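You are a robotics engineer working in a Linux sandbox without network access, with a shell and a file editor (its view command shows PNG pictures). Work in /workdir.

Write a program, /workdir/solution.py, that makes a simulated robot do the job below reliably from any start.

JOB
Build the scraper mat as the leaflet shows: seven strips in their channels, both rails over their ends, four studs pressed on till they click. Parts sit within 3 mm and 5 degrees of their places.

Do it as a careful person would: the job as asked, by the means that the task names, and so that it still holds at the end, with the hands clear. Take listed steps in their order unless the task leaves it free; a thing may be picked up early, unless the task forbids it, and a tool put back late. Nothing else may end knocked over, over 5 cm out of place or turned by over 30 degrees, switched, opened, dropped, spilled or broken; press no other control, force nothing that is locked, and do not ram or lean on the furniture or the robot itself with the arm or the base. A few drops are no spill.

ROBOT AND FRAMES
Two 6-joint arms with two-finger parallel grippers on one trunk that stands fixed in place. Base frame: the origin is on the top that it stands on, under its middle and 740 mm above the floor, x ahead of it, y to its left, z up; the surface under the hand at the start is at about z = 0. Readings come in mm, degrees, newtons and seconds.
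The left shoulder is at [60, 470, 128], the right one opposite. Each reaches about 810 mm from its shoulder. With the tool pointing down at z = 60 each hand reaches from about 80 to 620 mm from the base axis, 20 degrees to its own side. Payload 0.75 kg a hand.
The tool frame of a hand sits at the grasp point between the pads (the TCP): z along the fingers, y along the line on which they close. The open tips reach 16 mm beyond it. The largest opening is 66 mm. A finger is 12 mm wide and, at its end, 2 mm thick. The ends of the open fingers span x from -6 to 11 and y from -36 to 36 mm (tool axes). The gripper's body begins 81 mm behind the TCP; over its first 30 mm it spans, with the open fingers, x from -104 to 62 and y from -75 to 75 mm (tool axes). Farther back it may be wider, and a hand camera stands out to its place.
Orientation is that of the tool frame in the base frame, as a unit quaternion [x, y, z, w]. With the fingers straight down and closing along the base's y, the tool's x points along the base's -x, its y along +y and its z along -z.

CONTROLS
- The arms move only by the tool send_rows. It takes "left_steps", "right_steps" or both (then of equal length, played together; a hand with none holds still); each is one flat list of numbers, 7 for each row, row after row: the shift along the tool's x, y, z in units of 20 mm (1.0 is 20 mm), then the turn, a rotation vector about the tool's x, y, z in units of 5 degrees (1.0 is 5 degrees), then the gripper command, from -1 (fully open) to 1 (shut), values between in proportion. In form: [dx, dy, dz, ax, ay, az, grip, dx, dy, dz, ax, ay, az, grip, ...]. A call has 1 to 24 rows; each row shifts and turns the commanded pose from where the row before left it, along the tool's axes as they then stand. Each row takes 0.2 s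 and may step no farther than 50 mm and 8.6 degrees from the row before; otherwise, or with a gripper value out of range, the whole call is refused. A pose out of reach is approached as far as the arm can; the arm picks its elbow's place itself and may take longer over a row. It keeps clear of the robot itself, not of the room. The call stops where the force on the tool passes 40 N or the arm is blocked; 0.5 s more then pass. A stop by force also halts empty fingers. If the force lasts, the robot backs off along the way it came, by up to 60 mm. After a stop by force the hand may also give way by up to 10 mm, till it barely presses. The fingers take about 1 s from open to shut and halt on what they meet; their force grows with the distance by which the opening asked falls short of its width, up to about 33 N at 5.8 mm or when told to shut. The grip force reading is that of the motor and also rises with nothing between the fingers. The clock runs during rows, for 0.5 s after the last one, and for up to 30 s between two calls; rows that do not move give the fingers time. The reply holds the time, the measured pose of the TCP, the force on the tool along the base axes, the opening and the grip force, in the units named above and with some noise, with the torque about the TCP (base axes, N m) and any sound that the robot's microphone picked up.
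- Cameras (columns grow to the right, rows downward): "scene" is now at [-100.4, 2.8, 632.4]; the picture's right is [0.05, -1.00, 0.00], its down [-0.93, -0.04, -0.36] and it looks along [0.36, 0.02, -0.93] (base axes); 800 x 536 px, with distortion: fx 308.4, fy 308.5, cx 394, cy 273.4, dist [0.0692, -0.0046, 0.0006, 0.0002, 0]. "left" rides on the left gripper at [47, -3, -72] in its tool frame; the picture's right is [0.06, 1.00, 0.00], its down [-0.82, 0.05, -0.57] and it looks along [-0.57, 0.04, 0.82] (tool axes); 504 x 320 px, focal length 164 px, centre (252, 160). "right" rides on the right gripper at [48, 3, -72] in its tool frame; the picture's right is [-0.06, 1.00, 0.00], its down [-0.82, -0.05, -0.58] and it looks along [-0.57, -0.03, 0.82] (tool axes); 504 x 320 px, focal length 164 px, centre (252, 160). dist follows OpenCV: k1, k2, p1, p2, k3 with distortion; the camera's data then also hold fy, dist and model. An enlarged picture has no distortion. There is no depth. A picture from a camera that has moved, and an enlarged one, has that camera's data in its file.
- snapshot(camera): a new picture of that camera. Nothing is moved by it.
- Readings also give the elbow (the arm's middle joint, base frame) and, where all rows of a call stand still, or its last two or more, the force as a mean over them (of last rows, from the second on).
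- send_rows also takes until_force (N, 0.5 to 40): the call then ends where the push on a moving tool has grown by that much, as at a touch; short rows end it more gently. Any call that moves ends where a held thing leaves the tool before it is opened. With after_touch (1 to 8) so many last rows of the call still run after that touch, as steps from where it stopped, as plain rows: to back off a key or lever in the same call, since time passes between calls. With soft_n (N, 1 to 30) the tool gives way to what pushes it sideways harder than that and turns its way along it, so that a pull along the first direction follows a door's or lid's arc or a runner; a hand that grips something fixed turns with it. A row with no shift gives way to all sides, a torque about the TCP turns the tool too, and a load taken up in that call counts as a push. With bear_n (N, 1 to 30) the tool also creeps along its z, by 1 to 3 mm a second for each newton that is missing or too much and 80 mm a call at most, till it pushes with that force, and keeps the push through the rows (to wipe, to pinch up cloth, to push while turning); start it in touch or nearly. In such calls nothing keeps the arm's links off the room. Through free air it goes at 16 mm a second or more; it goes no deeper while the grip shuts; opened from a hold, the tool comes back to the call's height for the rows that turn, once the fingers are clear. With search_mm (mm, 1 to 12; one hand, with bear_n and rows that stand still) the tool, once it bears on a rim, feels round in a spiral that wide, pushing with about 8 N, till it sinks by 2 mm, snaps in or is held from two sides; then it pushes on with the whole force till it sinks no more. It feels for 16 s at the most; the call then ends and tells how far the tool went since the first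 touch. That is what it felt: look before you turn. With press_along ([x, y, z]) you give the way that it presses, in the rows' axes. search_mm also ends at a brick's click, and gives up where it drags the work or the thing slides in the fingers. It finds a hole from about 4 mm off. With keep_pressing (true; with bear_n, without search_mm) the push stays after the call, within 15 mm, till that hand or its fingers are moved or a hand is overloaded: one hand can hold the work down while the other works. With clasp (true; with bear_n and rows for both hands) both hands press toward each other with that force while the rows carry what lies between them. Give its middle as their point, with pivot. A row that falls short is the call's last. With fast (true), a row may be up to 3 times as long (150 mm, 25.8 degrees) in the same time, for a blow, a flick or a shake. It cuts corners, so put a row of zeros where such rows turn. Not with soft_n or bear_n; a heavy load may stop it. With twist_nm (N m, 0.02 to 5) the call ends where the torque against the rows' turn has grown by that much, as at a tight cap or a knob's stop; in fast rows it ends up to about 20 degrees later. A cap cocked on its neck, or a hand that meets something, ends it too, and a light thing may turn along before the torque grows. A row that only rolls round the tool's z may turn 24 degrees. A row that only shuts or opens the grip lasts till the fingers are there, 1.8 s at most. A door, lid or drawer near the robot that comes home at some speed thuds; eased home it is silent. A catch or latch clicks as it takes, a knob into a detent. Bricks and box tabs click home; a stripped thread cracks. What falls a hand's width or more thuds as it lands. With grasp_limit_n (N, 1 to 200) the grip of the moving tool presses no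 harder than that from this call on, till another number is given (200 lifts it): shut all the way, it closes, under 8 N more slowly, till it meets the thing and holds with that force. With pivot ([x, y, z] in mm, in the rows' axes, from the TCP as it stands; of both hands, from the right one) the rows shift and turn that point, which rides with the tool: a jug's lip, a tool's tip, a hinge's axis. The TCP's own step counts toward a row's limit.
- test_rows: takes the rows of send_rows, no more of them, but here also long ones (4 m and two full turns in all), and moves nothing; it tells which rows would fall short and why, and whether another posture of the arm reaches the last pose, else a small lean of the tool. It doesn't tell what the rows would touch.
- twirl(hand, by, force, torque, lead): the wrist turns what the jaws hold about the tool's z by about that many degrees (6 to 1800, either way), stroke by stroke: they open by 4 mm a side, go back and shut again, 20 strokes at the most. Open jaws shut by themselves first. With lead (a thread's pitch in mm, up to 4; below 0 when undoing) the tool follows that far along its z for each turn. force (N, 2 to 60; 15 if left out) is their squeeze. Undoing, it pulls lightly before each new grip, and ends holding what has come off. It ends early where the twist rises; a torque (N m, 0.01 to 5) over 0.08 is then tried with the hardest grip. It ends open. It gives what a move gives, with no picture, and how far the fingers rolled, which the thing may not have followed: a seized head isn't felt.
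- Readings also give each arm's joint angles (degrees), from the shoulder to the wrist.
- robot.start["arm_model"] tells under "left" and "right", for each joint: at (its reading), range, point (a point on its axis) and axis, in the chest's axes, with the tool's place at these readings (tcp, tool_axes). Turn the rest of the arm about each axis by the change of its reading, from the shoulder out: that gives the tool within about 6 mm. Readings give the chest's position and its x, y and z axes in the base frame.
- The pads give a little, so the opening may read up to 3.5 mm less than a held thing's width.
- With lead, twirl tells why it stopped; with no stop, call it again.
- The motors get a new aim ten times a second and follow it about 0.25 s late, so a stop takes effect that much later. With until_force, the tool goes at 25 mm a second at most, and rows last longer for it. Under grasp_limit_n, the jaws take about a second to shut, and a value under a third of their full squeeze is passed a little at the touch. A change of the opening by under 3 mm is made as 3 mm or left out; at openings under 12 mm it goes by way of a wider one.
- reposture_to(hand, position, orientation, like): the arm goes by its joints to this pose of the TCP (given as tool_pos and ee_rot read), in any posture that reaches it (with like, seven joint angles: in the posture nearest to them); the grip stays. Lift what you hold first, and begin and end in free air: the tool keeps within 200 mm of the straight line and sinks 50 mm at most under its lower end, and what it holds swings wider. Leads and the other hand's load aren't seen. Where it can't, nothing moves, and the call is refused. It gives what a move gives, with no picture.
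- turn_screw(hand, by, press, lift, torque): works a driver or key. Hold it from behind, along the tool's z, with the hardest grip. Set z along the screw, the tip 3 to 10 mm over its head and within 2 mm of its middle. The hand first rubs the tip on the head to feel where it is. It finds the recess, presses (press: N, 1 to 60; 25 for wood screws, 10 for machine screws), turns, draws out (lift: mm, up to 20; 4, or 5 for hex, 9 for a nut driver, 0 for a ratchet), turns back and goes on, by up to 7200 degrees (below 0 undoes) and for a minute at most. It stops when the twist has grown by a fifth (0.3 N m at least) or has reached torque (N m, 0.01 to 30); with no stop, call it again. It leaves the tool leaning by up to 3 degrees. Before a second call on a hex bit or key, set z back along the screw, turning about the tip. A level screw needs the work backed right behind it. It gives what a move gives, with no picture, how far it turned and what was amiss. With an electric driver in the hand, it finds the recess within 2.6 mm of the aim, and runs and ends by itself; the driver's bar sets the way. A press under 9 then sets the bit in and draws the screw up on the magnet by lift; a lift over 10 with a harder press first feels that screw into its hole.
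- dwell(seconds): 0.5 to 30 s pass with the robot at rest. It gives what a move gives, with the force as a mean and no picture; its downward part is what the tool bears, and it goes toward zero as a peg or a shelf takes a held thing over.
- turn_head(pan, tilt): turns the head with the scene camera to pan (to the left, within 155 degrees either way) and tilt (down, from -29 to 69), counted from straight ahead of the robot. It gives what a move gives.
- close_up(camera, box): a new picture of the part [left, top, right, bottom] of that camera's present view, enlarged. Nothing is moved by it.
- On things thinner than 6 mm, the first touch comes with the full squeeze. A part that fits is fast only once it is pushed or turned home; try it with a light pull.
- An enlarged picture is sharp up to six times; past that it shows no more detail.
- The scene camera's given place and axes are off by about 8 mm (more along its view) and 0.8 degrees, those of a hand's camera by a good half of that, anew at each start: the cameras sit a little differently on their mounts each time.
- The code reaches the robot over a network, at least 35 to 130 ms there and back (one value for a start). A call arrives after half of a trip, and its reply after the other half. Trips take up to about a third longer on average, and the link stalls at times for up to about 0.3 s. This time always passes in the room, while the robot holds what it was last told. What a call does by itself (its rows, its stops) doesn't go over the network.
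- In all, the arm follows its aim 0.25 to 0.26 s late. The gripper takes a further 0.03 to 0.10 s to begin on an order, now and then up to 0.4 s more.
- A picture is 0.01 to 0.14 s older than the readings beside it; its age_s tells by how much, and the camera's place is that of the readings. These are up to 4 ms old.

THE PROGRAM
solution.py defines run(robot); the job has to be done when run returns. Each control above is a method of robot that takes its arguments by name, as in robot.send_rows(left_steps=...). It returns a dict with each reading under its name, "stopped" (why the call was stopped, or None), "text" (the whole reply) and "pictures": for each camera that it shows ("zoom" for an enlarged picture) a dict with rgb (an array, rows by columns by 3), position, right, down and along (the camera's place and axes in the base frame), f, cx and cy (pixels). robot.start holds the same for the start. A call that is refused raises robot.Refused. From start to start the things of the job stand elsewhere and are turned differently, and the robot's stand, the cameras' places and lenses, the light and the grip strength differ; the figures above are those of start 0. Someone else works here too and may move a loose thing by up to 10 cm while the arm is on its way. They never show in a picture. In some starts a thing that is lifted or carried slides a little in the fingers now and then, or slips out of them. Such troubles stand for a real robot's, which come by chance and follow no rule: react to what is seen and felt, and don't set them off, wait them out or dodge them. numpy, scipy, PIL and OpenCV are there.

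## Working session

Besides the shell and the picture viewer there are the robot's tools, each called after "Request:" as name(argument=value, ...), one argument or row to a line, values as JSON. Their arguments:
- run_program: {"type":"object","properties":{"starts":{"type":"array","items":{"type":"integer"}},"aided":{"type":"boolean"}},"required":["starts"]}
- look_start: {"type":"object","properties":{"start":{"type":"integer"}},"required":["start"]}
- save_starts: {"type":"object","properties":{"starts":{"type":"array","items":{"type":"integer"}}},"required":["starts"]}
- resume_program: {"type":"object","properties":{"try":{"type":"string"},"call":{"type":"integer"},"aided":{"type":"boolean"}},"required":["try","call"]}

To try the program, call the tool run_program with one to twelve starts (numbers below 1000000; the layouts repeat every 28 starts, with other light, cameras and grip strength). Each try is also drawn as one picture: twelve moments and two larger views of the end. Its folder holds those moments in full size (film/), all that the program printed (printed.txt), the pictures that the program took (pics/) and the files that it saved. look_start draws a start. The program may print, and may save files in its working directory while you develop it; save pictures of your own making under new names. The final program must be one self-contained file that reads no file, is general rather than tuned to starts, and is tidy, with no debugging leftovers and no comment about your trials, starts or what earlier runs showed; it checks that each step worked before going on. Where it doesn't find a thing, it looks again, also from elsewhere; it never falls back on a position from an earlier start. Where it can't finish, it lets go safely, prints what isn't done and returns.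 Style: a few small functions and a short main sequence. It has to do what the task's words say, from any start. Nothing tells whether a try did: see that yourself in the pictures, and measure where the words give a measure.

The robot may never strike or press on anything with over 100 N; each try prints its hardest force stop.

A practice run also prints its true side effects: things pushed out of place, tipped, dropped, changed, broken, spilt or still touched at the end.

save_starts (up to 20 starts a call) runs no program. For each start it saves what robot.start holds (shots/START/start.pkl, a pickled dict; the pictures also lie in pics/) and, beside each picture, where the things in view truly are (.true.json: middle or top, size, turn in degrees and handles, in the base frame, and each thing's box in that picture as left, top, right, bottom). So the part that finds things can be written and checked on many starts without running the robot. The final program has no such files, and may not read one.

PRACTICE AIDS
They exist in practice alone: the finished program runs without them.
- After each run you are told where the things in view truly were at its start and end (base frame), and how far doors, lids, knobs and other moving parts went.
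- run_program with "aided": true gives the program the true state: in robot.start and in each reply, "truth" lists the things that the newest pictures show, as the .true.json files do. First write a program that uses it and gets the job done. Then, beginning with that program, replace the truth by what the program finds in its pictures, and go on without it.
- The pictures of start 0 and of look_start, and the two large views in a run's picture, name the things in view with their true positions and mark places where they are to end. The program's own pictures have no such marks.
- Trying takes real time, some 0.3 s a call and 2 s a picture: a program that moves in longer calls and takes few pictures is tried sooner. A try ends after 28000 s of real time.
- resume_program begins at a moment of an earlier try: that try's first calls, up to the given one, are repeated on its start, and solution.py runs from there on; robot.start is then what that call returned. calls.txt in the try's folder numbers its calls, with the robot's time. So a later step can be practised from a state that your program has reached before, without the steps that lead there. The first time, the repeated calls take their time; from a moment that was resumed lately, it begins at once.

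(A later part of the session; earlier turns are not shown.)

```bash
cd /workdir; ls; cat build.sh; wc -l src/* dev/*; cat dev/sum.sh; ls -d tries/* 2>/dev/null | tail -20
```

```text
build.sh
dev
pics
runs
shots
solution.py
src
src_v1
src_v2
src_v3
start0
# sh build.sh [extra dev files] -> solution.py with the development hook
cat src/a_geom.py src/b_find.py src/c_arm.py src/d_plan.py src/e_job.py dev/hook.py "$@" > solution.py
   318 src/a_geom.py
   189 src/b_find.py
   309 src/c_arm.py
   135 src/d_plan.py
   327 src/e_job.py
    24 dev/dbg.py
    30 dev/e1.py
    30 dev/e2.py
    26 dev/e3.py
    19 dev/e4.py
    25 dev/e5.py
    45 dev/e6.py
   105 dev/hook.py
    46 dev/kin.py
    23 dev/layouts.py
    13 dev/mont.py
    18 dev/plot.py
    42 dev/rp.py
     3 dev/sum.sh
    22 dev/t1.py
    22 dev/t2.py
    31 dev/t3.py
    62 dev/t4.py
    28 dev/t5.py
    20 dev/t6.py
    45 dev/t7.py
    30 dev/t8.py
    38 dev/t9.py
    50 dev/vis.py
  2075 total
#!/bin/sh
# summary of runs: sh dev/sum.sh 016
for d in runs/$1_*; do echo "== $d $(grep -c 'DO_STEP -> ok' $d/log.txt)/22 steps, $(tail -1 $d/calls.txt)"; grep -E "TROUBLE in (bring|press)|SEATED .* False|COAX|LOOK_R|REFUSED|heard: [^s]|PICK [lr].*(q[-12]|askew)" $d/log.txt | cut -c1-${2:-125}; done
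```

```bash
cd /workdir; cat src/a_geom.py
```

```text
"""Builds the scraper mat: seven strips, two rails, four press studs.

Lengths are in mm and angles in degrees; poses are 4 x 4 matrices. The arms' own readings are
only rough, so every grasp and every fit is guided by outlines of the parts seen in the pictures.
"""
from contextlib import suppress
from dataclasses import dataclass
from functools import cache
from itertools import product

import cv2
import numpy as np
from scipy import ndimage
from scipy.spatial.transform import Rotation

inv, norm = np.linalg.inv, np.linalg.norm


# ---------------------------------------------------------------- poses

def pose(x=0.0, y=0.0, z=0.0, rx=0.0, ry=0.0, rz=0.0):
    """The pose with this place and rotation vector."""
    T = np.eye(4)
    T[:3, :3] = Rotation.from_rotvec([rx, ry, rz], degrees=True).as_matrix()
    T[:3, 3] = x, y, z
    return T


def six(T):
    """Place and rotation vector of a pose."""
    return np.r_[T[:3, 3], Rotation.from_matrix(T[:3, :3]).as_rotvec(degrees=True)]


def frame(axes, place):
    T = pose(*place)
    T[:3, :3] = Rotation.from_matrix(np.transpose(axes)).as_matrix()
    return T


def apply(T, points):
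    """The points moved by a pose, or by each in a stack of poses."""
    return np.asarray(points) @ T[..., :3, :3].swapaxes(-1, -2) + (T[:3, 3] if T.ndim == 2 else T[:, None, :3, 3])


def heading(T):
    return np.degrees(np.arctan2(T[1, 0], T[0, 0]))


def level(T, z=0.0):
    """The pose laid flat at this height."""
    return pose(T[0, 3], T[1, 3], z, rz=heading(T))


UP = np.array([0.0, 0.0, 1.0])
DOWN = np.diag([-1.0, 1.0, -1.0, 1.0])


# ---------------------------------------------------------------- shapes

# Brightness, redness and blueness from the logarithms of red, green and blue.
TINTS = np.array([[1 / 3, 1 / 3, 1 / 3], [1, -1, 0], [-0.5, -0.5, 1]])
# How the inside of an outline differs from the outside in these.
DARK, LIGHT, METAL, SHINY, YELLOW, RED, GREEN, SLATE, BLACK = range(9)
LOOKS = np.array([[-1, 0, 0], [2.3, 0, 0], [0, 0, 3], [1.5, 0, 3], [0, 0, -0.5], [0, 0.4, 0], [0, -0.8, 0],
                  [-0.6, 0, 3], [-0.2, 0, 0]]) @ TINTS


def line(a, b, front, back, look, step=4.0):
    """Points of an edge that shows where the face on its left is turned to the eye, and the other away.

    Each row holds the point, the edge's direction, the two faces' normals and the look.
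    """
    way = np.subtract(b, a) / norm(np.subtract(b, a))
    count = max(1, int((norm(np.subtract(b, a)) - 3) / step))
    points = np.add(a, b) / 2 + step * (np.arange(count)[:, None] - (count - 1) / 2) * way
    return np.c_[points, np.tile([*way, *front, *back, look], (count, 1))]


def sides(corners):
    """The sides of a polygon, each with how densely it is sampled."""
    return [(a, b, 2 if norm(b - a) < 40 else 4) for a, b in zip(corners, np.roll(corners, -1, 0))]


def face(corners, z, look, up=UP):
    """The outline of a level face, or of a mark on one."""
    return np.vstack([line((*a, z), (*b, z), up, -up, look, step) for a, b, step in sides(corners[::int(up[2])])])


def prism(corners, foot, top, look, ends=None):
    """The edges of a prism, from whichever side it is seen. Its short sides may look different."""
    rows, normals = [], [np.cross((*(b - a), 0), UP) / norm(b - a) for a, b, _ in sides(corners)]
    for i, (a, b, step) in enumerate(sides(corners)):
        rim = ends if ends is not None and step == 2 else look
        for p, q, one, other, *rest in (((*a, top), (*b, top), UP, normals[i], rim, step),
                                        ((*a, foot), (*b, foot), normals[i], -UP, rim, step),
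                                        ((*a, top), (*a, foot), normals[i], normals[i - 1], look, 2)):
            rows += [line(p, q, one, other, *rest), line(q, p, other, one, *rest)]
    return np.vstack(rows)


def oblong(x, y):
    return np.array([(x, y), (-x, y), (-x, -y), (x, -y)])


def circle(radius, count):
    angles = np.arange(count) * 2 * np.pi / count
    return radius * np.c_[np.cos(angles), np.sin(angles)]


def block(x, y, z0, z1, at=(0, 0)):
    """A solid as the half-spaces n . p <= d that bound it."""
    return np.c_[np.vstack([np.eye(3), -np.eye(3)]), [x + at[0], y + at[1], z1, x - at[0], y - at[1], -z0]]


def drum(radius, top, at=(0, 0)):
    return np.vstack([np.c_[circle(1, 12), np.zeros(12), radius + circle(1, 12) @ at], [0, 0, 1, top], [0, 0, -1, 0]])


def finger_solids(gap):
    """The fingers in the hand's frame, which lies midway between their tips."""
    return [solid for s in (1, -1) for solid in (
        np.array([[0, -s, -0.07, 1.5 - gap / 2], [0, s, 0.45, gap / 2 + 3], [1, 0, 0.2, 6.3], [-1, 0, 0.37, 6.1],
                  [0, 0, 1, 1.2], [0, 0, -1, 100]]), block(15.5, 17.5, -100, -48, (0, s * (gap / 2 + 25))))]


def finger_edges(gap):
    lines = [((10.2, 13, -26.7), (5.4, 2.6, -2.7), 14), ((3, 0.2, 0), (-4, 0.2, 0), 6),
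             ((-6.1, 0.3, -3.7), (-18.7, 3.8, -38.7), 14)]
    rows = np.vstack([np.c_[np.linspace(a, b, n), np.tile(np.subtract(b, a), (n, 1)), np.full(n, BLACK)]
                      for a, b, n in lines]) + [0, gap / 2, 0, 0, 0, 0, 0]
    return np.vstack([rows, rows * [1, -1, 1, -1, 1, -1, 1]])


CHANNEL_FLOOR, BED_TOP, RAIL_TOP, PIN_TOP = 5.0, 12.0, 20.0, 27.0
PITCH, PIN_X, PIN_Y = 36.0, 108.0, 138.0
STRIPS = ("green", "red", "brush", "grey")
SIZES = {"rail": (300, 32, 8), "stud": (20, 20, 12), **{kind: (230, 22, 22) for kind in STRIPS}}
PINS = [(x, y) for y in (PIN_Y, -PIN_Y) for x in (PIN_X, -PIN_X)]
SOLIDS = {"bed": [block(125, 150, 0, 10.5)] + [block(3, 3, 0, PIN_TOP, pin) for pin in PINS],
          "robot": [drum(52, 30), drum(26, 160)] + [drum(radius, top, (60, y)) for y in (470, -470)
                                                    for radius, top in ((102, 22), (68, 80), (45, 160))],
          "rail": [block(150, 16, 0, 8)],
          "stud": [drum(9.3, 11.5)],
          "leaflet": [np.vstack([block(190, 210, 0, 270), [-0.91, 0, 0.42, 0]])],
          **{kind: [block(115, 12, 0, 6), block(88.7, 10.9, 6, 21.2)] for kind in STRIPS}}


@cache
def outline(kind):
    """The edges by which a thing is known; its long axis is x, its underside z = 0."""
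    if kind == "bed":
        rims = [face(oblong(115.8, 12.6)[::-1] + (0, PITCH * k), BED_TOP, LIGHT)[::2] for k in range(-3, 4)]
        return np.vstack([prism(oblong(125, 149.8), 2.2, BED_TOP, DARK), *rims])
    if kind == "leaflet":
        corners = [(46, 210, 100), (0, 210, 0), (0, -210, 0), (46, -210, 100)]
        return np.vstack([line(a, b, (-1, 0, 0.46), (1, 0, -0.46), METAL, 8) for a, b in zip(corners, corners[1:])])
    if kind == "rail":
        holes = [face(circle(3.8, 12) + (x, 0), 8, DARK) for x in (PIN_Y, -PIN_Y)]
        return np.vstack([prism(oblong(150.2, 16.1), 0, 8, METAL), *holes])
    if kind == "stud":
        return np.vstack([prism(circle(9.65, 32), 0.8, 10.9, YELLOW), face(circle(3.4, 12), 0, DARK, -UP)])
    width, foot, top = (10.7, 6.4, 20.8) if kind == "brush" else (11.1, 7.3, 21.1)
    pile = prism(oblong(88.7, width), foot, top, {"red": RED, "green": GREEN}.get(kind, SLATE), DARK)
    plate = prism(oblong(115.2, 12), 0, 6, METAL)
    by_pile = (abs(plate[:, 0]) < 92) & (plate[:, 2] == 6)
    plate[by_pile, 12] = SHINY
    return np.vstack([pile, plate[~by_pile | (plate[:, 8] < 1)]])


@dataclass(eq=False)
class Thing:
    kind: str
    pose: np.ndarray
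    askew_in: object = None     # the picture that shows it, if it doesn't lie squarely on the table

    def solids(self):
        return [(self.pose, planes) for planes in SOLIDS[self.kind]]

    def points(self):
        return apply(self.pose, outline(self.kind)[::3, :3])

    def edges(self, eye):
        """Points, directions and looks of the outline as it shows from that eye."""
        rows = outline(self.kind)
        rays = apply(inv(self.pose), eye) - rows[:, :3]
        matt = ~np.isin(rows[:, 12], (METAL, SHINY))        # upright metal only mirrors the table
        front, back = (((rays * normals).sum(1) > 0) & (matt | (normals @ self.pose[2, :3] > 0.4))
                       for normals in (rows[:, 6:9], rows[:, 9:12]))
        rows = rows[front & ~back]
        return np.c_[apply(self.pose, rows[:, :3]), rows[:, 3:6] @ self.pose[:3, :3].T, rows[:, 12]]

    def quarters(self):
        """By how many quarter turns it has toppled."""
        x, y, z = self.pose[2, :3]
        tipped = np.arctan2(np.hypot(x, y), z) if self.kind == "stud" else -np.arctan2(y, z) * (self.kind in STRIPS)
        return round(tipped * 2 / np.pi)

    def stance(self):
        """A frame in its middle, with z through the side that lies uppermost."""
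        middle, turn = pose(z=SIZES.get(self.kind, (0, 0, 0))[2] / 2), 90 * self.quarters()
        if self.kind == "stud":
            return middle @ pose(rz=np.degrees(np.arctan2(*self.pose[2, 1::-1])) * (turn == 90)) @ pose(ry=turn)
        return middle @ pose(rx=turn)


def hidden(eye, points, solids):
    """Which points lie behind one of the solids."""
    covered = np.zeros(len(points), bool)
    for T, planes in solids:
        start = apply(inv(T), eye)
        rays = apply(inv(T), points) - start
        rate = rays @ planes[:, :3].T + 1e-9
        cross = (planes[:, 3] - 0.5 - planes[:, :3] @ start) / rate
        enter = np.where(rate < 0, cross, 0).max(1)
        leave = np.where(rate > 0, cross, 1).min(1)
        covered |= enter < np.minimum(leave, 1 - 0.5 / norm(rays, axis=1))
    return covered


def clearance(points, things):
    """About how far each point is from the nearest of the things; negative inside one."""
    return np.min([(apply(inv(T), points) @ planes[:, :3].T - planes[:, 3]).max(-1)
                   for thing in things for T, planes in thing.solids()], 0)


# ---------------------------------------------------------------- pictures

class View:
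    """One undistorted picture, with the pose of its camera."""

    def __init__(self, picture, camera_pose=None, solids=()):
        self.rgb = picture["rgb"].astype(np.float32)
        self.f, self.centre = picture["f"], np.array([picture["cx"] - 0.5, picture["cy"] - 0.5])
        self.given = frame([picture[k] for k in ("right", "down", "along")], picture["position"])
        self.pose = self.given if camera_pose is None else camera_pose
        self.solids = list(solids)      # what is in the way: the fingers

    def project(self, points):
        c = apply(inv(self.pose), points)
        return self.centre + self.f * c[..., :2] / np.maximum(c[..., 2:], 1e-3)

    def shows(self, points, margin=4):
        uv = self.project(points)
        return ((uv > margin) & (uv < np.array(self.rgb.shape[1::-1]) - 1 - margin)).all(-1)

    def sample(self, uv):
        uv = uv.astype(np.float32)
        return 8 + cv2.remap(self.rgb, uv[..., 0], uv[..., 1], cv2.INTER_LINEAR, borderMode=cv2.BORDER_REPLICATE)

    def edges(self, things, others=()):
        """The edges of the things that nothing hides in this picture."""
        eye = self.pose[:3, 3]
        rows = np.vstack([thing.edges(eye) for thing in things])
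        rows = rows[self.shows(rows[:, :3])]
        things = {*things, *others}
        strips = [thing for thing in things if thing.kind in STRIPS]
        if strips:      # the rim of a filled channel no longer shows
            rows = rows[(rows[:, 6] != LIGHT) | (clearance(rows[:, :3], strips) > 3)]
        over_bed = hidden(eye, 3 * rows[:, :3] - 2 * eye, [s for t in things if t.kind == "bed" for s in t.solids()])
        rows[over_bed & (rows[:, 6] == METAL), 6] = SHINY
        rows = rows[~over_bed | (rows[:, 6] != SLATE)]      # dark sides hardly show against the bed
        return rows[~hidden(eye, rows[:, :3], self.solids + [s for thing in things for s in thing.solids()])]


def probe(view, edges, pivot, reach):
    """Searches across each edge. Gives how far a move about the pivot shifts it in the picture,
    and for each shift (half pixels from -reach to reach) the nearest step in the picture."""
    points = edges[:, :3]
    uv = view.project(points)
    along = view.project(points + 0.01 * edges[:, 3:6]) - uv
    along /= norm(along, axis=1, keepdims=True)
    outward = along[:, ::-1] * [-1, 1]
    rates = np.stack([((view.project(apply(pivot @ pose(*step) @ inv(pivot), points)) - uv) * outward).sum(1)
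                      for step in 0.01 * np.eye(6)], 1) / 0.01
    shifts = np.arange(-reach, reach + 0.1, 0.5)
    profile = sum(view.sample((uv + t * along)[:, None] + shifts[:, None] * outward[:, None])
                  for t in (-2.4, -1.2, 0, 1.2, 2.4))
    slope = (-2 * ndimage.gaussian_filter1d(profile, 1.6, 1, order=1, mode="nearest")
             / ndimage.gaussian_filter1d(profile, 7, 1, mode="nearest") * LOOKS[edges[:, 6:].astype(int)]).sum(2)
    before, after = np.roll(slope, 1, 1), np.roll(slope, -1, 1)
    peak = (slope > 0.035) & (slope > before) & (slope >= after)
    peak &= slope > 0.45 * ndimage.maximum_filter1d(slope, 17)
    peak[:, [0, -1]] = False
    place = shifts + 0.25 * (after - before) / np.maximum(2 * slope - before - after, 1e-6)
    row, column = ndimage.distance_transform_edt(~peak, sampling=[1e3, 1], return_indices=True)[1]
    return rates, np.where(row == np.arange(len(uv))[:, None], place[row, column], 1e3)


def align(sightings, pivot, spread, tries=1):
    """Moves edges till they match their pictures.

    sightings are pairs of a view and its edges; spread is how far they may be off, along and
    about the pivot's axes. Gives the move, the shares of the edges across the pivot's x and y
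    that match, and how sure the move is.
    """
    sightings = [(view, edges) for view, edges in sightings if len(edges)]
    stiffness = np.diag(1 / np.square(spread))
    if not sightings:
        return np.eye(4), np.zeros(2), stiffness
    total = np.zeros(6)
    for reach, widths, count in ((40, (10, 7, 5, 4, 3, 2, 2), tries), (8, (2.5, 2, 1.5), 1), (5, (1.5, 1.2, 1.2), 1)):
        move = pivot @ pose(*total) @ inv(pivot)
        found = [probe(view, np.c_[apply(move, e[:, :3]), e[:, 3:6] @ move[:3, :3].T, e[:, 6]],
                       pivot @ pose(*total), reach) for view, e in sightings]
        rates, nearest = (np.vstack(parts) for parts in zip(*found))
        steps = np.random.default_rng(0).normal(size=(count, 6)) * spread
        steps[0] = 0
        for width in widths:
            shift = steps @ rates.T
            miss = nearest[np.arange(len(rates)), np.clip(np.round(2 * (shift + reach)), 0, 4 * reach).astype(int)] - shift
            weight = 1 / (1 + (miss / width) ** 2) ** 2
            firm = (weight[:, None] * rates.T) @ rates / (4 * width ** 2) + stiffness
            pull = (weight * miss) @ rates / (4 * width ** 2) - (total + steps) @ stiffness
            steps += np.linalg.solve(firm, pull[..., None])[..., 0]
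        best = np.argmax(np.sqrt(weight).sum(1) - 2 * np.square((total + steps) / spread).sum(1))
        total = six(pose(*total) @ pose(*steps[best]))
    matching, telling = abs(miss[0]) < 1.2 + 0.4 * norm(rates[:, :3], axis=1), abs(rates[:, :2]) + 1e-4
    return pivot @ pose(*total) @ inv(pivot), matching @ telling / telling.sum(0), firm[0]
```

```bash
cd /workdir; cat src/b_find.py
```

```text
# ---------------------------------------------------------------- finding things

# Brightness, redness and blueness against the table's, how much they vary, and the patch that has them.
COLOURS = {"bed": ((-1.2, -0.05, 0.17), (0.45, 0.15, 0.1), (250, 300, 10)),
           "leaflet": ((0.3, -0.02, 0.09), (0.45, 0.15, 0.05), (40, 420, 0)),
           "green": ((-0.9, -0.43, 0.02), (0.6, 0.18, 0.2), (180, 22, 16)),
           "red": ((-1.0, 0.8, -0.38), (0.6, 0.3, 0.25), (180, 22, 16)),
           "brush": ((-1.4, -0.03, 0.13), (0.45, 0.15, 0.1), (180, 22, 16)),
           "grey": ((-0.6, -0.03, 0.14), (0.25, 0.15, 0.06), (180, 22, 16)),
           "rail": ((0.15, -0.02, 0.11), (0.4, 0.15, 0.045), (300, 28, 8)),
           "stud": ((-0.5, 0.18, -1.2), (0.6, 0.25, 0.45), (20, 20, 8))}
CELL = 4.0
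TABLE = np.stack(np.meshgrid(np.arange(-140, 760, CELL), np.arange(-860, 860, CELL), [0.0],
                             indexing="ij"), -1)[:, :, 0]


def tints(view, points):
    return np.log(view.sample(view.project(points))) @ TINTS.T


def table_tint(view):
    """The table's colour in this picture: the commonest among the lighter and warmer ones."""
    middle = TABLE[50:180:2, 70:-70:2]
    seen = tints(view, middle)[view.shows(middle)]
    seen = seen[seen[:, 0] > np.percentile(seen[:, 0], 30)]
    return np.median(seen[seen[:, 2] < np.percentile(seen[:, 2], 70)], 0)


def likeness(view, kind, points):
    colour, spread, _ = COLOURS[kind]
    return np.exp(-0.5 * np.square((tints(view, points) - table_tint(view) - colour) / spread).sum(-1))


def candidates(view, kind, known, before=None):
    """Poses, the best first, where a patch of this kind's colour and size shows.

    With an earlier picture, what has changed since counts too: it may have fallen there, any way up.
    """
    length, width, height = COLOURS[kind][2]
    points = TABLE + [0, 0, height]
    free = view.shows(points) & (np.hypot(points[..., 0] - 60, abs(points[..., 1]) - 380) < 720)
    solids = view.solids + [solid for thing in known for solid in thing.solids()]
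    free[free] = ~hidden(view.pose[:3, 3], points[free], solids)
    alike, metal = likeness(view, kind, points), likeness(view, "rail", TABLE + [0, 0, 6])
    if before:
        change = tints(view, points) - table_tint(view) - tints(before, points) + table_tint(before)
        changed = np.clip(norm(change * (1, 2, 3), axis=-1) / 0.25 - 0.5, 0, 1) * before.shows(points)
        alike, free = np.maximum(alike, metal * (kind in STRIPS)), 0.4 * free + 0.6 * changed
    alike = alike * free
    span = int(np.hypot(length, width) / 2 / CELL) + 8
    grid = np.stack(np.mgrid[-span:span + 1, -span:span + 1, 0:1], -1)[:, :, 0] * CELL
    turns = {"stud": [0], "bed": range(-45, 45, 3), "leaflet": range(-30, 30, 2)}.get(kind, range(-90, 90, 3))
    scores = []
    for turn in turns:
        x, y, _ = np.moveaxis(apply(pose(rz=-turn), grid), -1, 0)
        out = np.maximum(abs(x - (kind == "leaflet") * length / 2) - length / 2, abs(y) - width / 2)
        inside, around = out < 0, (out > 8) & (out < 20) & ((x < length) | (kind != "leaflet"))
        score = cv2.filter2D(alike, -1, inside / inside.sum() - around / around.sum())
        if kind in STRIPS:
            tabs = (abs(abs(x) - 105) < 9) & (abs(y) < 10)
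            score *= 0.5 + np.minimum(0.5, cv2.filter2D(metal, -1, tabs / tabs.sum()))
        scores.append(score)
    best, which = np.max(scores, 0), np.argmax(scores, 0)
    peaks = np.argwhere((best == ndimage.maximum_filter(best, 9)) & (best > (0.1 if before else 0.3)))
    return [pose(*TABLE[i, j], rz=turns[which[i, j]]) for i, j in sorted(peaks, key=lambda p: -best[tuple(p)])[:8]]


def refit(thing, views, others, spread, tries=40):
    """Moves the thing to where the pictures show it. Gives the shares of its ends and sides that they bear out."""
    sightings = [(view, view.edges([thing], others)) for view in views]
    move, match, _ = align(sightings, thing.pose @ thing.stance(), np.array(spread), tries)
    thing.pose = move @ thing.pose
    return match


def sliding(thing, mm):
    """How far off a thing may be that stays flat on its support."""
    return [mm, mm, 0.01, 0.01, 0.01, mm * (4 if thing.kind == "stud" else 0.3)]


def tumbling(thing, mm):
    """How far off a thing may be that lies anyhow."""
    return [mm, mm, 2, 10, 10, 4 * mm] if thing.kind == "stud" else [mm, mm, 7, 2 * mm + 2, 3, 0.4 * mm]


def lies_there(thing, view, others, within):
    """Whether the picture shows the thing where it is thought to be."""
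    seen = Thing(thing.kind, thing.pose)
    ends, sides = refit(seen, [view], [other for other in others if other is not thing], [2, 2, 0.01, 0.01, 0.01, 0.7])
    return ends > 0.75 and sides > 0.4 and norm(seen.points() - thing.points(), axis=1).max() < within


def landings(view, kind, place, known):
    """The ways in which a thing may have come to rest that shows at this place."""
    if kind == "stud":
        turns = [pose(), pose(ry=180)] + [pose(rz=a) @ pose(ry=b) for a in range(0, 360, 45) for b in (90, 40, 140)]
    else:
        turns = [pose(rx=a) for a in {"leaflet": [0], "rail": [0, 35, -35]}.get(kind, range(0, 360, 45))]
    middle = apply(place, (0, 0, COLOURS[kind][2][2]))
    ray = (view.pose[:3, 3] - middle) / (view.pose[2, 3] - middle[2])
    for turn in turns:
        thing = Thing(kind, pose(*middle, rz=heading(place)) @ turn)
        thing.pose = thing.pose @ pose(*-thing.stance()[:3, 3])
        lifts = (np.arange(0, 60, 2) - thing.points()[:, 2].min())[:, None] * ray
        if (thing.pose @ thing.stance())[2, 2] > 0.99:
            yield Thing(kind, pose(*lifts[0]) @ thing.pose)
        room = clearance(thing.points() + lifts[:, None], known).min(1)
        if room.min() < 6 and kind != "leaflet":        # it may lie on something
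            for lift in lifts[(room > -2) & np.r_[True, room[:-1] <= -2]]:
                yield Thing(kind, pose(*lift) @ thing.pose, view)


def recognise(view, kind, place, known):
    """The thing at this place, lying in the way that explains the picture best, and how well it does."""
    options = [(0, 0, None)]
    for thing in landings(view, kind, place, known):
        spread = tumbling if thing.askew_in else sliding
        refit(thing, [view], known, np.multiply(spread(thing, 5), [1 if kind == "stud" else 3, 1, 1, 1, 1, 1]), 100)
        match = refit(thing, [view], known, spread(thing, 1.5), 10)
        sunk = min(clearance(thing.points(), known).min(), thing.points()[:, 2].min())
        if match.min() > 0.3 and stands_free(thing, known) and sunk > (-9 if thing.askew_in else -3):
            score = (match.mean() - 0.45 - 0.05 * bool(thing.askew_in)) * len(view.edges([thing], known)) ** 0.5
            options.append((score, match.mean(), thing))
    return max(options, key=lambda option: option[0])


def stands_free(thing, known):
    return clearance((thing.pose @ thing.stance())[:3, 3], known) > 2


def search(places, closer, kind, count, known):
    """Up to so many more things of this kind at these places; closer gives a good picture of a thing."""
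    found, doubtful = [], []
    for place in places:
        if len(found) < count:
            score, match, thing = recognise(closer(Thing(kind, place)), kind, place, known + found)
            if score > 1.5:
                found += [thing] * bool(match > 0.82)
                doubtful.append((score, thing))
    for _, thing in sorted(doubtful, key=lambda option: -option[0]):
        if len(found) < count and stands_free(thing, known + found):
            found.append(thing)
    return found


class Head:
    """The scene camera. Its errors are measured on the bed, whose shape is known."""

    def __init__(self, robot):
        self.robot, self.error = robot, np.eye(4)

    def turn(self, pan, tilt):
        self.robot.turn_head(pan=pan, tilt=tilt)
        self.lens = self.robot.snapshot(camera="scene")["pictures"]["scene"]

    def view(self, points=None):
        """A new picture: the whole view, or enlarged round these points."""
        lens = self.lens
        size = np.array(lens["rgb"].shape[1::-1])
        middle, half = size / 2, size / 2
        if points is not None:
            seen = apply(inv(View(lens).given @ self.error), points)
            matrix = np.array([[lens["f"], 0, lens["cx"]], [0, lens["f"], lens["cy"]], [0, 0, 1]])
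            uv = cv2.projectPoints(seen, np.zeros(3), np.zeros(3), matrix, lens.get("dist"))[0][:, 0]
            half = half * np.clip(((np.ptp(uv, axis=0) + 30) / size).max(), 1 / 6, 1)
            middle = np.clip((uv.min(0) + uv.max(0)) / 2, half, size - half)
        box = [int(v) for v in np.r_[middle - half, middle + half]]
        view = View(self.robot.close_up(camera="scene", box=box)["pictures"]["zoom"])
        view.pose = view.given @ self.error
        return view

    def close_up(self, thing):
        return self.view(thing.points())

    def find_bed(self):
        for place in candidates(self.view(), "bed", []):
            bed = Thing("bed", place)
            view = self.close_up(bed)
            refit(bed, [view], [], sliding(bed, 6), 100)
            for _ in range(2):
                if refit(bed, [view], [], [5, 5, 8, 0.8, 0.8, 0.8]).min() < 0.7:
                    break
                view.pose = level(bed.pose) @ inv(bed.pose) @ view.pose
                bed.pose = level(bed.pose)
            else:
                self.error = inv(view.given) @ view.pose
                return bed
```

```bash
cd /workdir; cat src/c_arm.py
```

```text
# ---------------------------------------------------------------- arms

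JOINTS = [0, 1, 3, 4, 5, 6]
TIPS = pose(4, 0, 16)                                   # the hand's frame in the tool's
RAISED = pose(z=50)                                     # how high above its place a part is carried
PLAY = np.array([0.14, 1.03, 0.33, 0.1, 0.14, 0.1])     # how far friction holds each joint back
GIVE = np.array([0, 0.0124, 0.0145, 0.03, 0.03, 0])     # how soft the joints are
BODY = np.array([(x, side * y, z) for side in (1, -1) for x, y, z in (
    *((x, y, z) for x, y in ((-108, 35), (58, 35), (-35, 75), (35, 75)) for z in (-97, -127)),
    (15, 58, -48), (-15, 58, -48), (20, 30, -40), (-20, 30, -40), (55, 10, -80))])
UNKNOWN = np.diag(np.square([2, 2, 2, 3, 3, 3, 2, 2, 2, 0.4, 0.4, 0.4, 10, 10, 2, 0.25, 0.25, 0.8] + [0] * 6))
BLUR = np.diag(np.square([0.2, 0.2, 0.2, 0.06, 0.06, 0.06]))      # what a picture can't resolve
SLIDE = np.diag(np.square([1.5, 0.1, 0.6, 0.2, 1.5, 0.1]))        # how a part may shift in the fingers


class Trouble(Exception):
    """A step has not worked."""


def carried(T):
    """Takes a small move along a frame's axes to the same move along its parent's."""
    R = T[:3, :3]
    return np.block([[R, np.cross(T[:3, 3], R.T).T * np.pi / 180], [np.zeros((3, 3)), R]])


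class Arm:
    """One arm. Its poses are those of the hand as the hand's camera finds it, not as it reads."""

    def __init__(self, robot, side):
        self.robot, self.side, self.readings = robot, side, robot.start
        model, chest = robot.start["arm_model"][side], np.array(robot.start["chest position"])
        self.zero, self.range, points, axes = (np.array(model[k])[JOINTS] for k in ("at", "range", "point", "axis"))
        self.points, self.axes = points + chest, axes / norm(axes, axis=1, keepdims=True)
        self.rest = frame(model["tool_axes"], model["tcp"] + chest)
        self.shoulder = self.points[1]
        self.home = pose(300, self.shoulder[1], 280) @ DOWN
        self.mount = inv(self.tool(self.joints) @ TIPS) @ View(robot.start["pictures"][side]).given
        self.error = np.zeros(18)       # of the joints' zeros, of the hand on the wrist, of the arm's stand
        self.doubt = UNKNOWN.copy()     # of these, and of the held part's pose in the fingers
        self.sag, self.slack = np.array([0, 1.3, 0.3, 0, 0, 0]), np.zeros(6)
        self.plan, self.aim = self.joints, None
        self.opening, self.clicked = 66.0, False
        self.held = self.grip = self.source = None      # the part, its pose in the hand, and where it lay
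        self.seed = self.solve(self.home, self.plan)

    @property
    def joints(self):
        return np.array(self.readings[self.side + "_joint angles"])[JOINTS]

    @property
    def gap(self):
        return self.readings[self.side + "_finger_gap"]

    def tool(self, q, rates=False):
        """The tool's pose at these joint readings, and if asked how each joint moves it."""
        T, screws = np.eye(4), []
        for axis, point, angle in zip(self.axes, self.points, np.radians(q - self.zero)):
            screws.append([T[:3, :3] @ axis, apply(T, point)])
            step = np.eye(4)
            step[:3, :3] = cv2.Rodrigues(axis * angle)[0]
            step[:3, 3] = point - step[:3, :3] @ point
            T = T @ step
        T = T @ self.rest
        axes, points = np.transpose(screws, (1, 0, 2))
        return (T, carried(inv(T)) @ np.c_[np.cross(points, axes) * np.pi / 180, axes].T) if rates else T

    def hand(self, q=None):
        q = self.joints if q is None else q
        return pose(*self.error[12:]) @ self.tool(q + self.error[:6]) @ TIPS @ pose(*self.error[6:12])

    def solve(self, hand, q):
        """The joint readings, near q, that put the hand at this pose."""
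        wanted = inv(pose(*self.error[12:])) @ hand @ inv(TIPS @ pose(*self.error[6:12]))
        q = q + self.error[:6]
        for _ in range(60):
            T, rates = self.tool(q, True)
            step = np.linalg.solve(rates.T @ rates + 1e-4 * np.eye(6), rates.T @ six(inv(T) @ wanted))
            q = q + step * min(1, 12 / abs(step).max())
            if abs(step).max() < 0.01:
                break
        q[5] = (q[5] + 180) % 360 - 180
        return q - self.error[:6]

    def strain(self, hand):
        """How awkward this pose is for the joints; infinite where they can't take it."""
        q = self.solve(hand, self.seed)
        spare = min(*(q - self.range[:, 0]), *(self.range[:, 1] - q), q[4] - 15)
        return (q[5] / 100) ** 2 if spare > 8 else np.inf

    def command(self, q):
        """The pose to command for these joint readings: each joint is led by its sag and its play."""
        lead = self.slack * PLAY - self.sag
        lead[1] += (0.23 * self.slack[1] - 0.47) * (norm(self.tool(q)[:2, 3] - self.shoulder[:2]) - 450) / 150
        return self.tool(q + lead)

    def call(self, control, **arguments):
        """Has the robot move; where it stops or refuses, the plan is taken back to where the arm is."""
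        try:
            self.readings = control(**arguments)
            stopped = self.readings["stopped"]
            self.clicked |= any(sound in self.readings["text"] for sound in ("snap", "click"))
        except self.robot.Refused as refusal:
            stopped = f"refused: {refusal}"
        if self.held:
            self.held.pose = self.hand() @ self.grip
        if stopped:
            self.plan, self.slack, self.aim = self.joints, np.zeros(6), self.tool(self.joints)
            raise Trouble(stopped)

    def anchor(self, hand):
        """Goes there by the joints, which also sets the commanded pose afresh."""
        plan = self.solve(hand, self.plan)
        aim = self.command(plan)
        self.call(self.robot.reposture_to, hand=self.side, position=aim[:3, 3].tolist(),
                  orientation=Rotation.from_matrix(aim[:3, :3]).as_quat().tolist())
        self.plan, self.aim = plan, aim
        self.settle()

    def row(self, q):
        """The row that takes the arm to q."""
        self.slack = np.clip(self.slack + (q - self.plan) / 0.04, -1, 1)
        aim = self.command(q)
        step = six(inv(self.aim) @ aim) / [20, 20, 20, 5, 5, 5]
        self.plan, self.aim = q, aim
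        return [*step.tolist(), 1 - self.opening / 33]

    def send(self, rows):
        for i in range(0, len(rows), 24):
            self.call(self.robot.send_rows, **{self.side + "_steps": sum(rows[i:i + 24], [])})

    def path(self, poses, step):
        """The joint readings along straight lines through these poses."""
        path = [self.plan]
        for hand in poses:
            first, last = path[-1], self.solve(hand, path[-1])
            start = self.hand(first)
            way = six(inv(start) @ hand)
            count = int(max(norm(way[:3]) / step, norm(way[3:]) / min(5, step / 2), abs(last - first).max() / 5) + 1)
            for share in np.arange(1, count + 1) / count:
                share += 0.3 * (share * share * (3 - 2 * share) - share)
                q = first + share * (last - first)
                between = self.hand(q)
                between[:3, 3] = start[:3, 3] + share * (hand[:3, 3] - start[:3, 3])
                path.append(self.solve(between, q))
        return path[1:]

    def move(self, *poses, step=22):
        way = six(inv(self.hand(self.plan)) @ poses[-1])
        self.doubt += UNKNOWN * min(0.01, norm(way * [1, 1, 1, 2, 2, 2]) / 30000)
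        self.send([self.row(q) for q in self.path(poses, step)])

    def travel(self, goal, things):
        """Goes to a pose above the work by the route that keeps best clear of the tall things."""
        points = BODY if self.held is None else np.vstack([BODY, apply(self.grip, outline(self.held.kind)[::15, :3])])
        tall = [thing for thing in things if thing.kind in ("robot", "leaflet")]
        start, routes = self.hand(self.plan), [[goal]]
        for x, y in ((280, 0.5), (340, 0.7)):
            hubs = [frame(T[:3, :3].T, (x, y * self.shoulder[1], min(start[2, 3], goal[2, 3]))) for T in (start, goal)]
            routes += [[hubs[0], goal], [hubs[1], goal], [*hubs, goal]]

        def risk(route):
            rooms = [clearance(apply(self.hand(q), points), tall).min() for q in self.path(route, 22)]
            return len(rooms) + np.square(np.maximum(0, 35 - np.array(rooms))).sum() / 10

        self.move(*min(routes, key=risk))
        self.settle()

    def push(self, base, newtons):
        """Presses straight down: each joint is led from its place by as much as that force bends it."""
        T, rates = self.tool(base, True)
        goal = base - newtons * GIVE * (T[2, :3] @ rates[:3])
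        count = int(abs(goal - self.plan).max() / (0.15 if newtons else 0.6)) + 1
        self.send([self.row(q) for q in np.linspace(self.plan, goal, count + 1)[1:]])

    def withdraw(self):
        """Rises from wherever a mishap has left the arm."""
        hand = self.hand()
        self.move(pose(z=max(10, 85 - hand[2, 3])) @ hand, step=10)
        self.anchor(self.hand())

    def parked(self):
        return norm(self.hand()[:3, 3] - self.home[:3, 3]) < 60

    def settle(self):
        """In free air: takes the place where the arm has come to rest as that of its command."""
        self.sag = self.sag + self.joints - self.plan
        self.plan = self.joints

    def reach(self, hand, within=1.0, step=22):
        """Goes to a pose in free air and corrects till it is there."""
        for _ in range(5):
            self.move(hand, step=step)
            if self.readings[self.side + "_force"][2] > 16 and self.hand()[2, 3] > hand[2, 3] + 3:
                raise Trouble("something is in the way")
            self.settle()
            if norm(six(inv(hand) @ self.hand()) * [1, 1, 1, 1, 1.5, 1.5]) < within:
                break

    def fingers(self, opening):
        self.opening = opening
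        self.send([self.row(self.plan)])

    def take(self, thing, hold, width):
        """Shuts the fingers, which centres the thing and sets it straight between them, and lifts it."""
        opening = self.opening
        self.fingers(0)
        if not -4 < self.gap - width < 3:
            self.fingers(opening)
            raise Trouble("the grasp has missed")
        self.grip = pose(*six(inv(self.hand()) @ thing.pose @ hold) * [1, 0, 1, 0, 1, 0]) @ inv(hold)
        self.held, self.source = thing, self.hand() @ self.grip
        self.doubt[18:], self.doubt[:, 18:] = 0, 0
        self.doubt[18:, 18:] = 0.3 ** 2 * np.eye(6)
        self.rise()

    def rise(self):
        """Backs out along the fingers, and goes up."""
        self.move(pose(z=30) @ self.hand() @ pose(z=-20) if self.opening else RAISED @ self.hand(), step=10)
        self.settle()

    def let_go(self):
        self.held, self.plan, self.slack = None, self.joints, np.zeros(6)
        self.fingers(self.gap + 10)
        self.settle()
        self.rise()

    def view(self, enlarged=False):
        box = [126, 90, 378, 250] if enlarged else [0, 0, 504, 320]
        return self.attach(View(self.robot.close_up(camera=self.side, box=box)["pictures"]["zoom"]))

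    def attach(self, view):
        """Puts the hand's picture, and the part in the hand, where the hand is now known to be."""
        hand = self.hand()
        view.pose, view.solids = hand @ self.mount, [(hand, solid) for solid in finger_solids(self.gap)]
        if self.held:
            self.held.pose = hand @ self.grip
        return view

    def solids(self):
        return [(self.hand(), solid) for solid in finger_solids(self.gap) + [block(83, 75, -200, -85, (-25, 0))]]

    def find_fingers(self):
        """Measures how the camera sits on the hand, from pictures of the fingers at several openings."""
        for turn in (0, 40, -40):
            self.anchor(self.home @ pose(rz=turn))
            mount, sightings = self.mount, []
            for opening in (66, 38, 14):
                self.fingers(opening)
                view, edges = self.view(True), finger_edges(self.gap)
                view.pose = mount
                sightings.append((view, edges[view.shows(edges[:, :3])]))
            for _ in range(2):
                move, match, _ = align(sightings, np.eye(4), np.array([5, 5, 5, 0.4, 0.4, 0.4]), 300)
                mount = inv(move) @ mount
                for view, _ in sightings:
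                    view.pose = mount
            if match.min() > 0.6:
                self.mount = mount
                return
        raise Trouble(f"the {self.side} camera doesn't show the fingers")

    def rates(self):
        """How the errors move the hand along its own axes."""
        joints = carried(inv(TIPS)) @ self.tool(self.joints + self.error[:6], True)[1]
        return np.hstack([joints, np.eye(6), carried(inv(self.hand())), np.zeros((6, 6))])

    def learn(self, view, edges, pivot, rates, tries):
        """One step of a Kalman filter on the errors; rates tell how they move the edges about the pivot."""
        doubt = rates @ self.doubt @ rates.T + BLUR
        spread = 1.5 * np.sqrt(np.diag(doubt)) + [1, 1, 1, 0.3, 0.3, 0.3]
        move, match, firm = align([(view, edges)], pivot, spread, tries)
        shift = six(inv(pivot) @ move @ pivot)
        if match.mean() < 0.5 or abs(shift / spread).max() > 4:
            return np.zeros(2)
        told = firm - np.diag(1 / spread ** 2)
        gain = self.doubt @ rates.T @ inv(told @ doubt + np.eye(6))
        change = gain @ firm @ shift
        self.error, self.doubt = self.error + change[:18], self.doubt - gain @ told @ rates @ self.doubt
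        if self.held:
            self.grip = self.grip @ pose(*change[18:])
        return match

    def look(self, marks, others):
        """Finds the hand's true pose from the things in its picture. Gives the picture."""
        view = self.view()
        self.doubt[6:12, 6:12] += BLUR
        for tries in (200, 1):
            edges = view.edges(marks, others)
            if len(edges) > 10 and not self.learn(view, edges, self.hand(), -self.rates(), tries).any():
                self.doubt += 0.05 * UNKNOWN
                raise Trouble("the hand's camera doesn't show what it should")
            self.attach(view)
        return view

    def watch_part(self, view, above, others):
        """Finds how the part now sits in the fingers, in the hand's picture and in one from above."""
        for slide in (SLIDE, 16 * SLIDE):
            self.doubt[18:, 18:] += carried(inv(self.grip)) @ slide @ carried(inv(self.grip)).T
            matches = []
            for picture in (view, above):
                above.solids = self.solids()
                rates = np.eye(6, 24, 18) + (picture is above) * carried(inv(self.grip)) @ self.rates()
                matches.append(self.learn(picture, picture.edges([self.held], others), self.held.pose, rates, 100))
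                self.attach(view)
            if np.max(matches, 0).min() > 0.6:
                return
        raise Trouble("the part doesn't show in the fingers")
```

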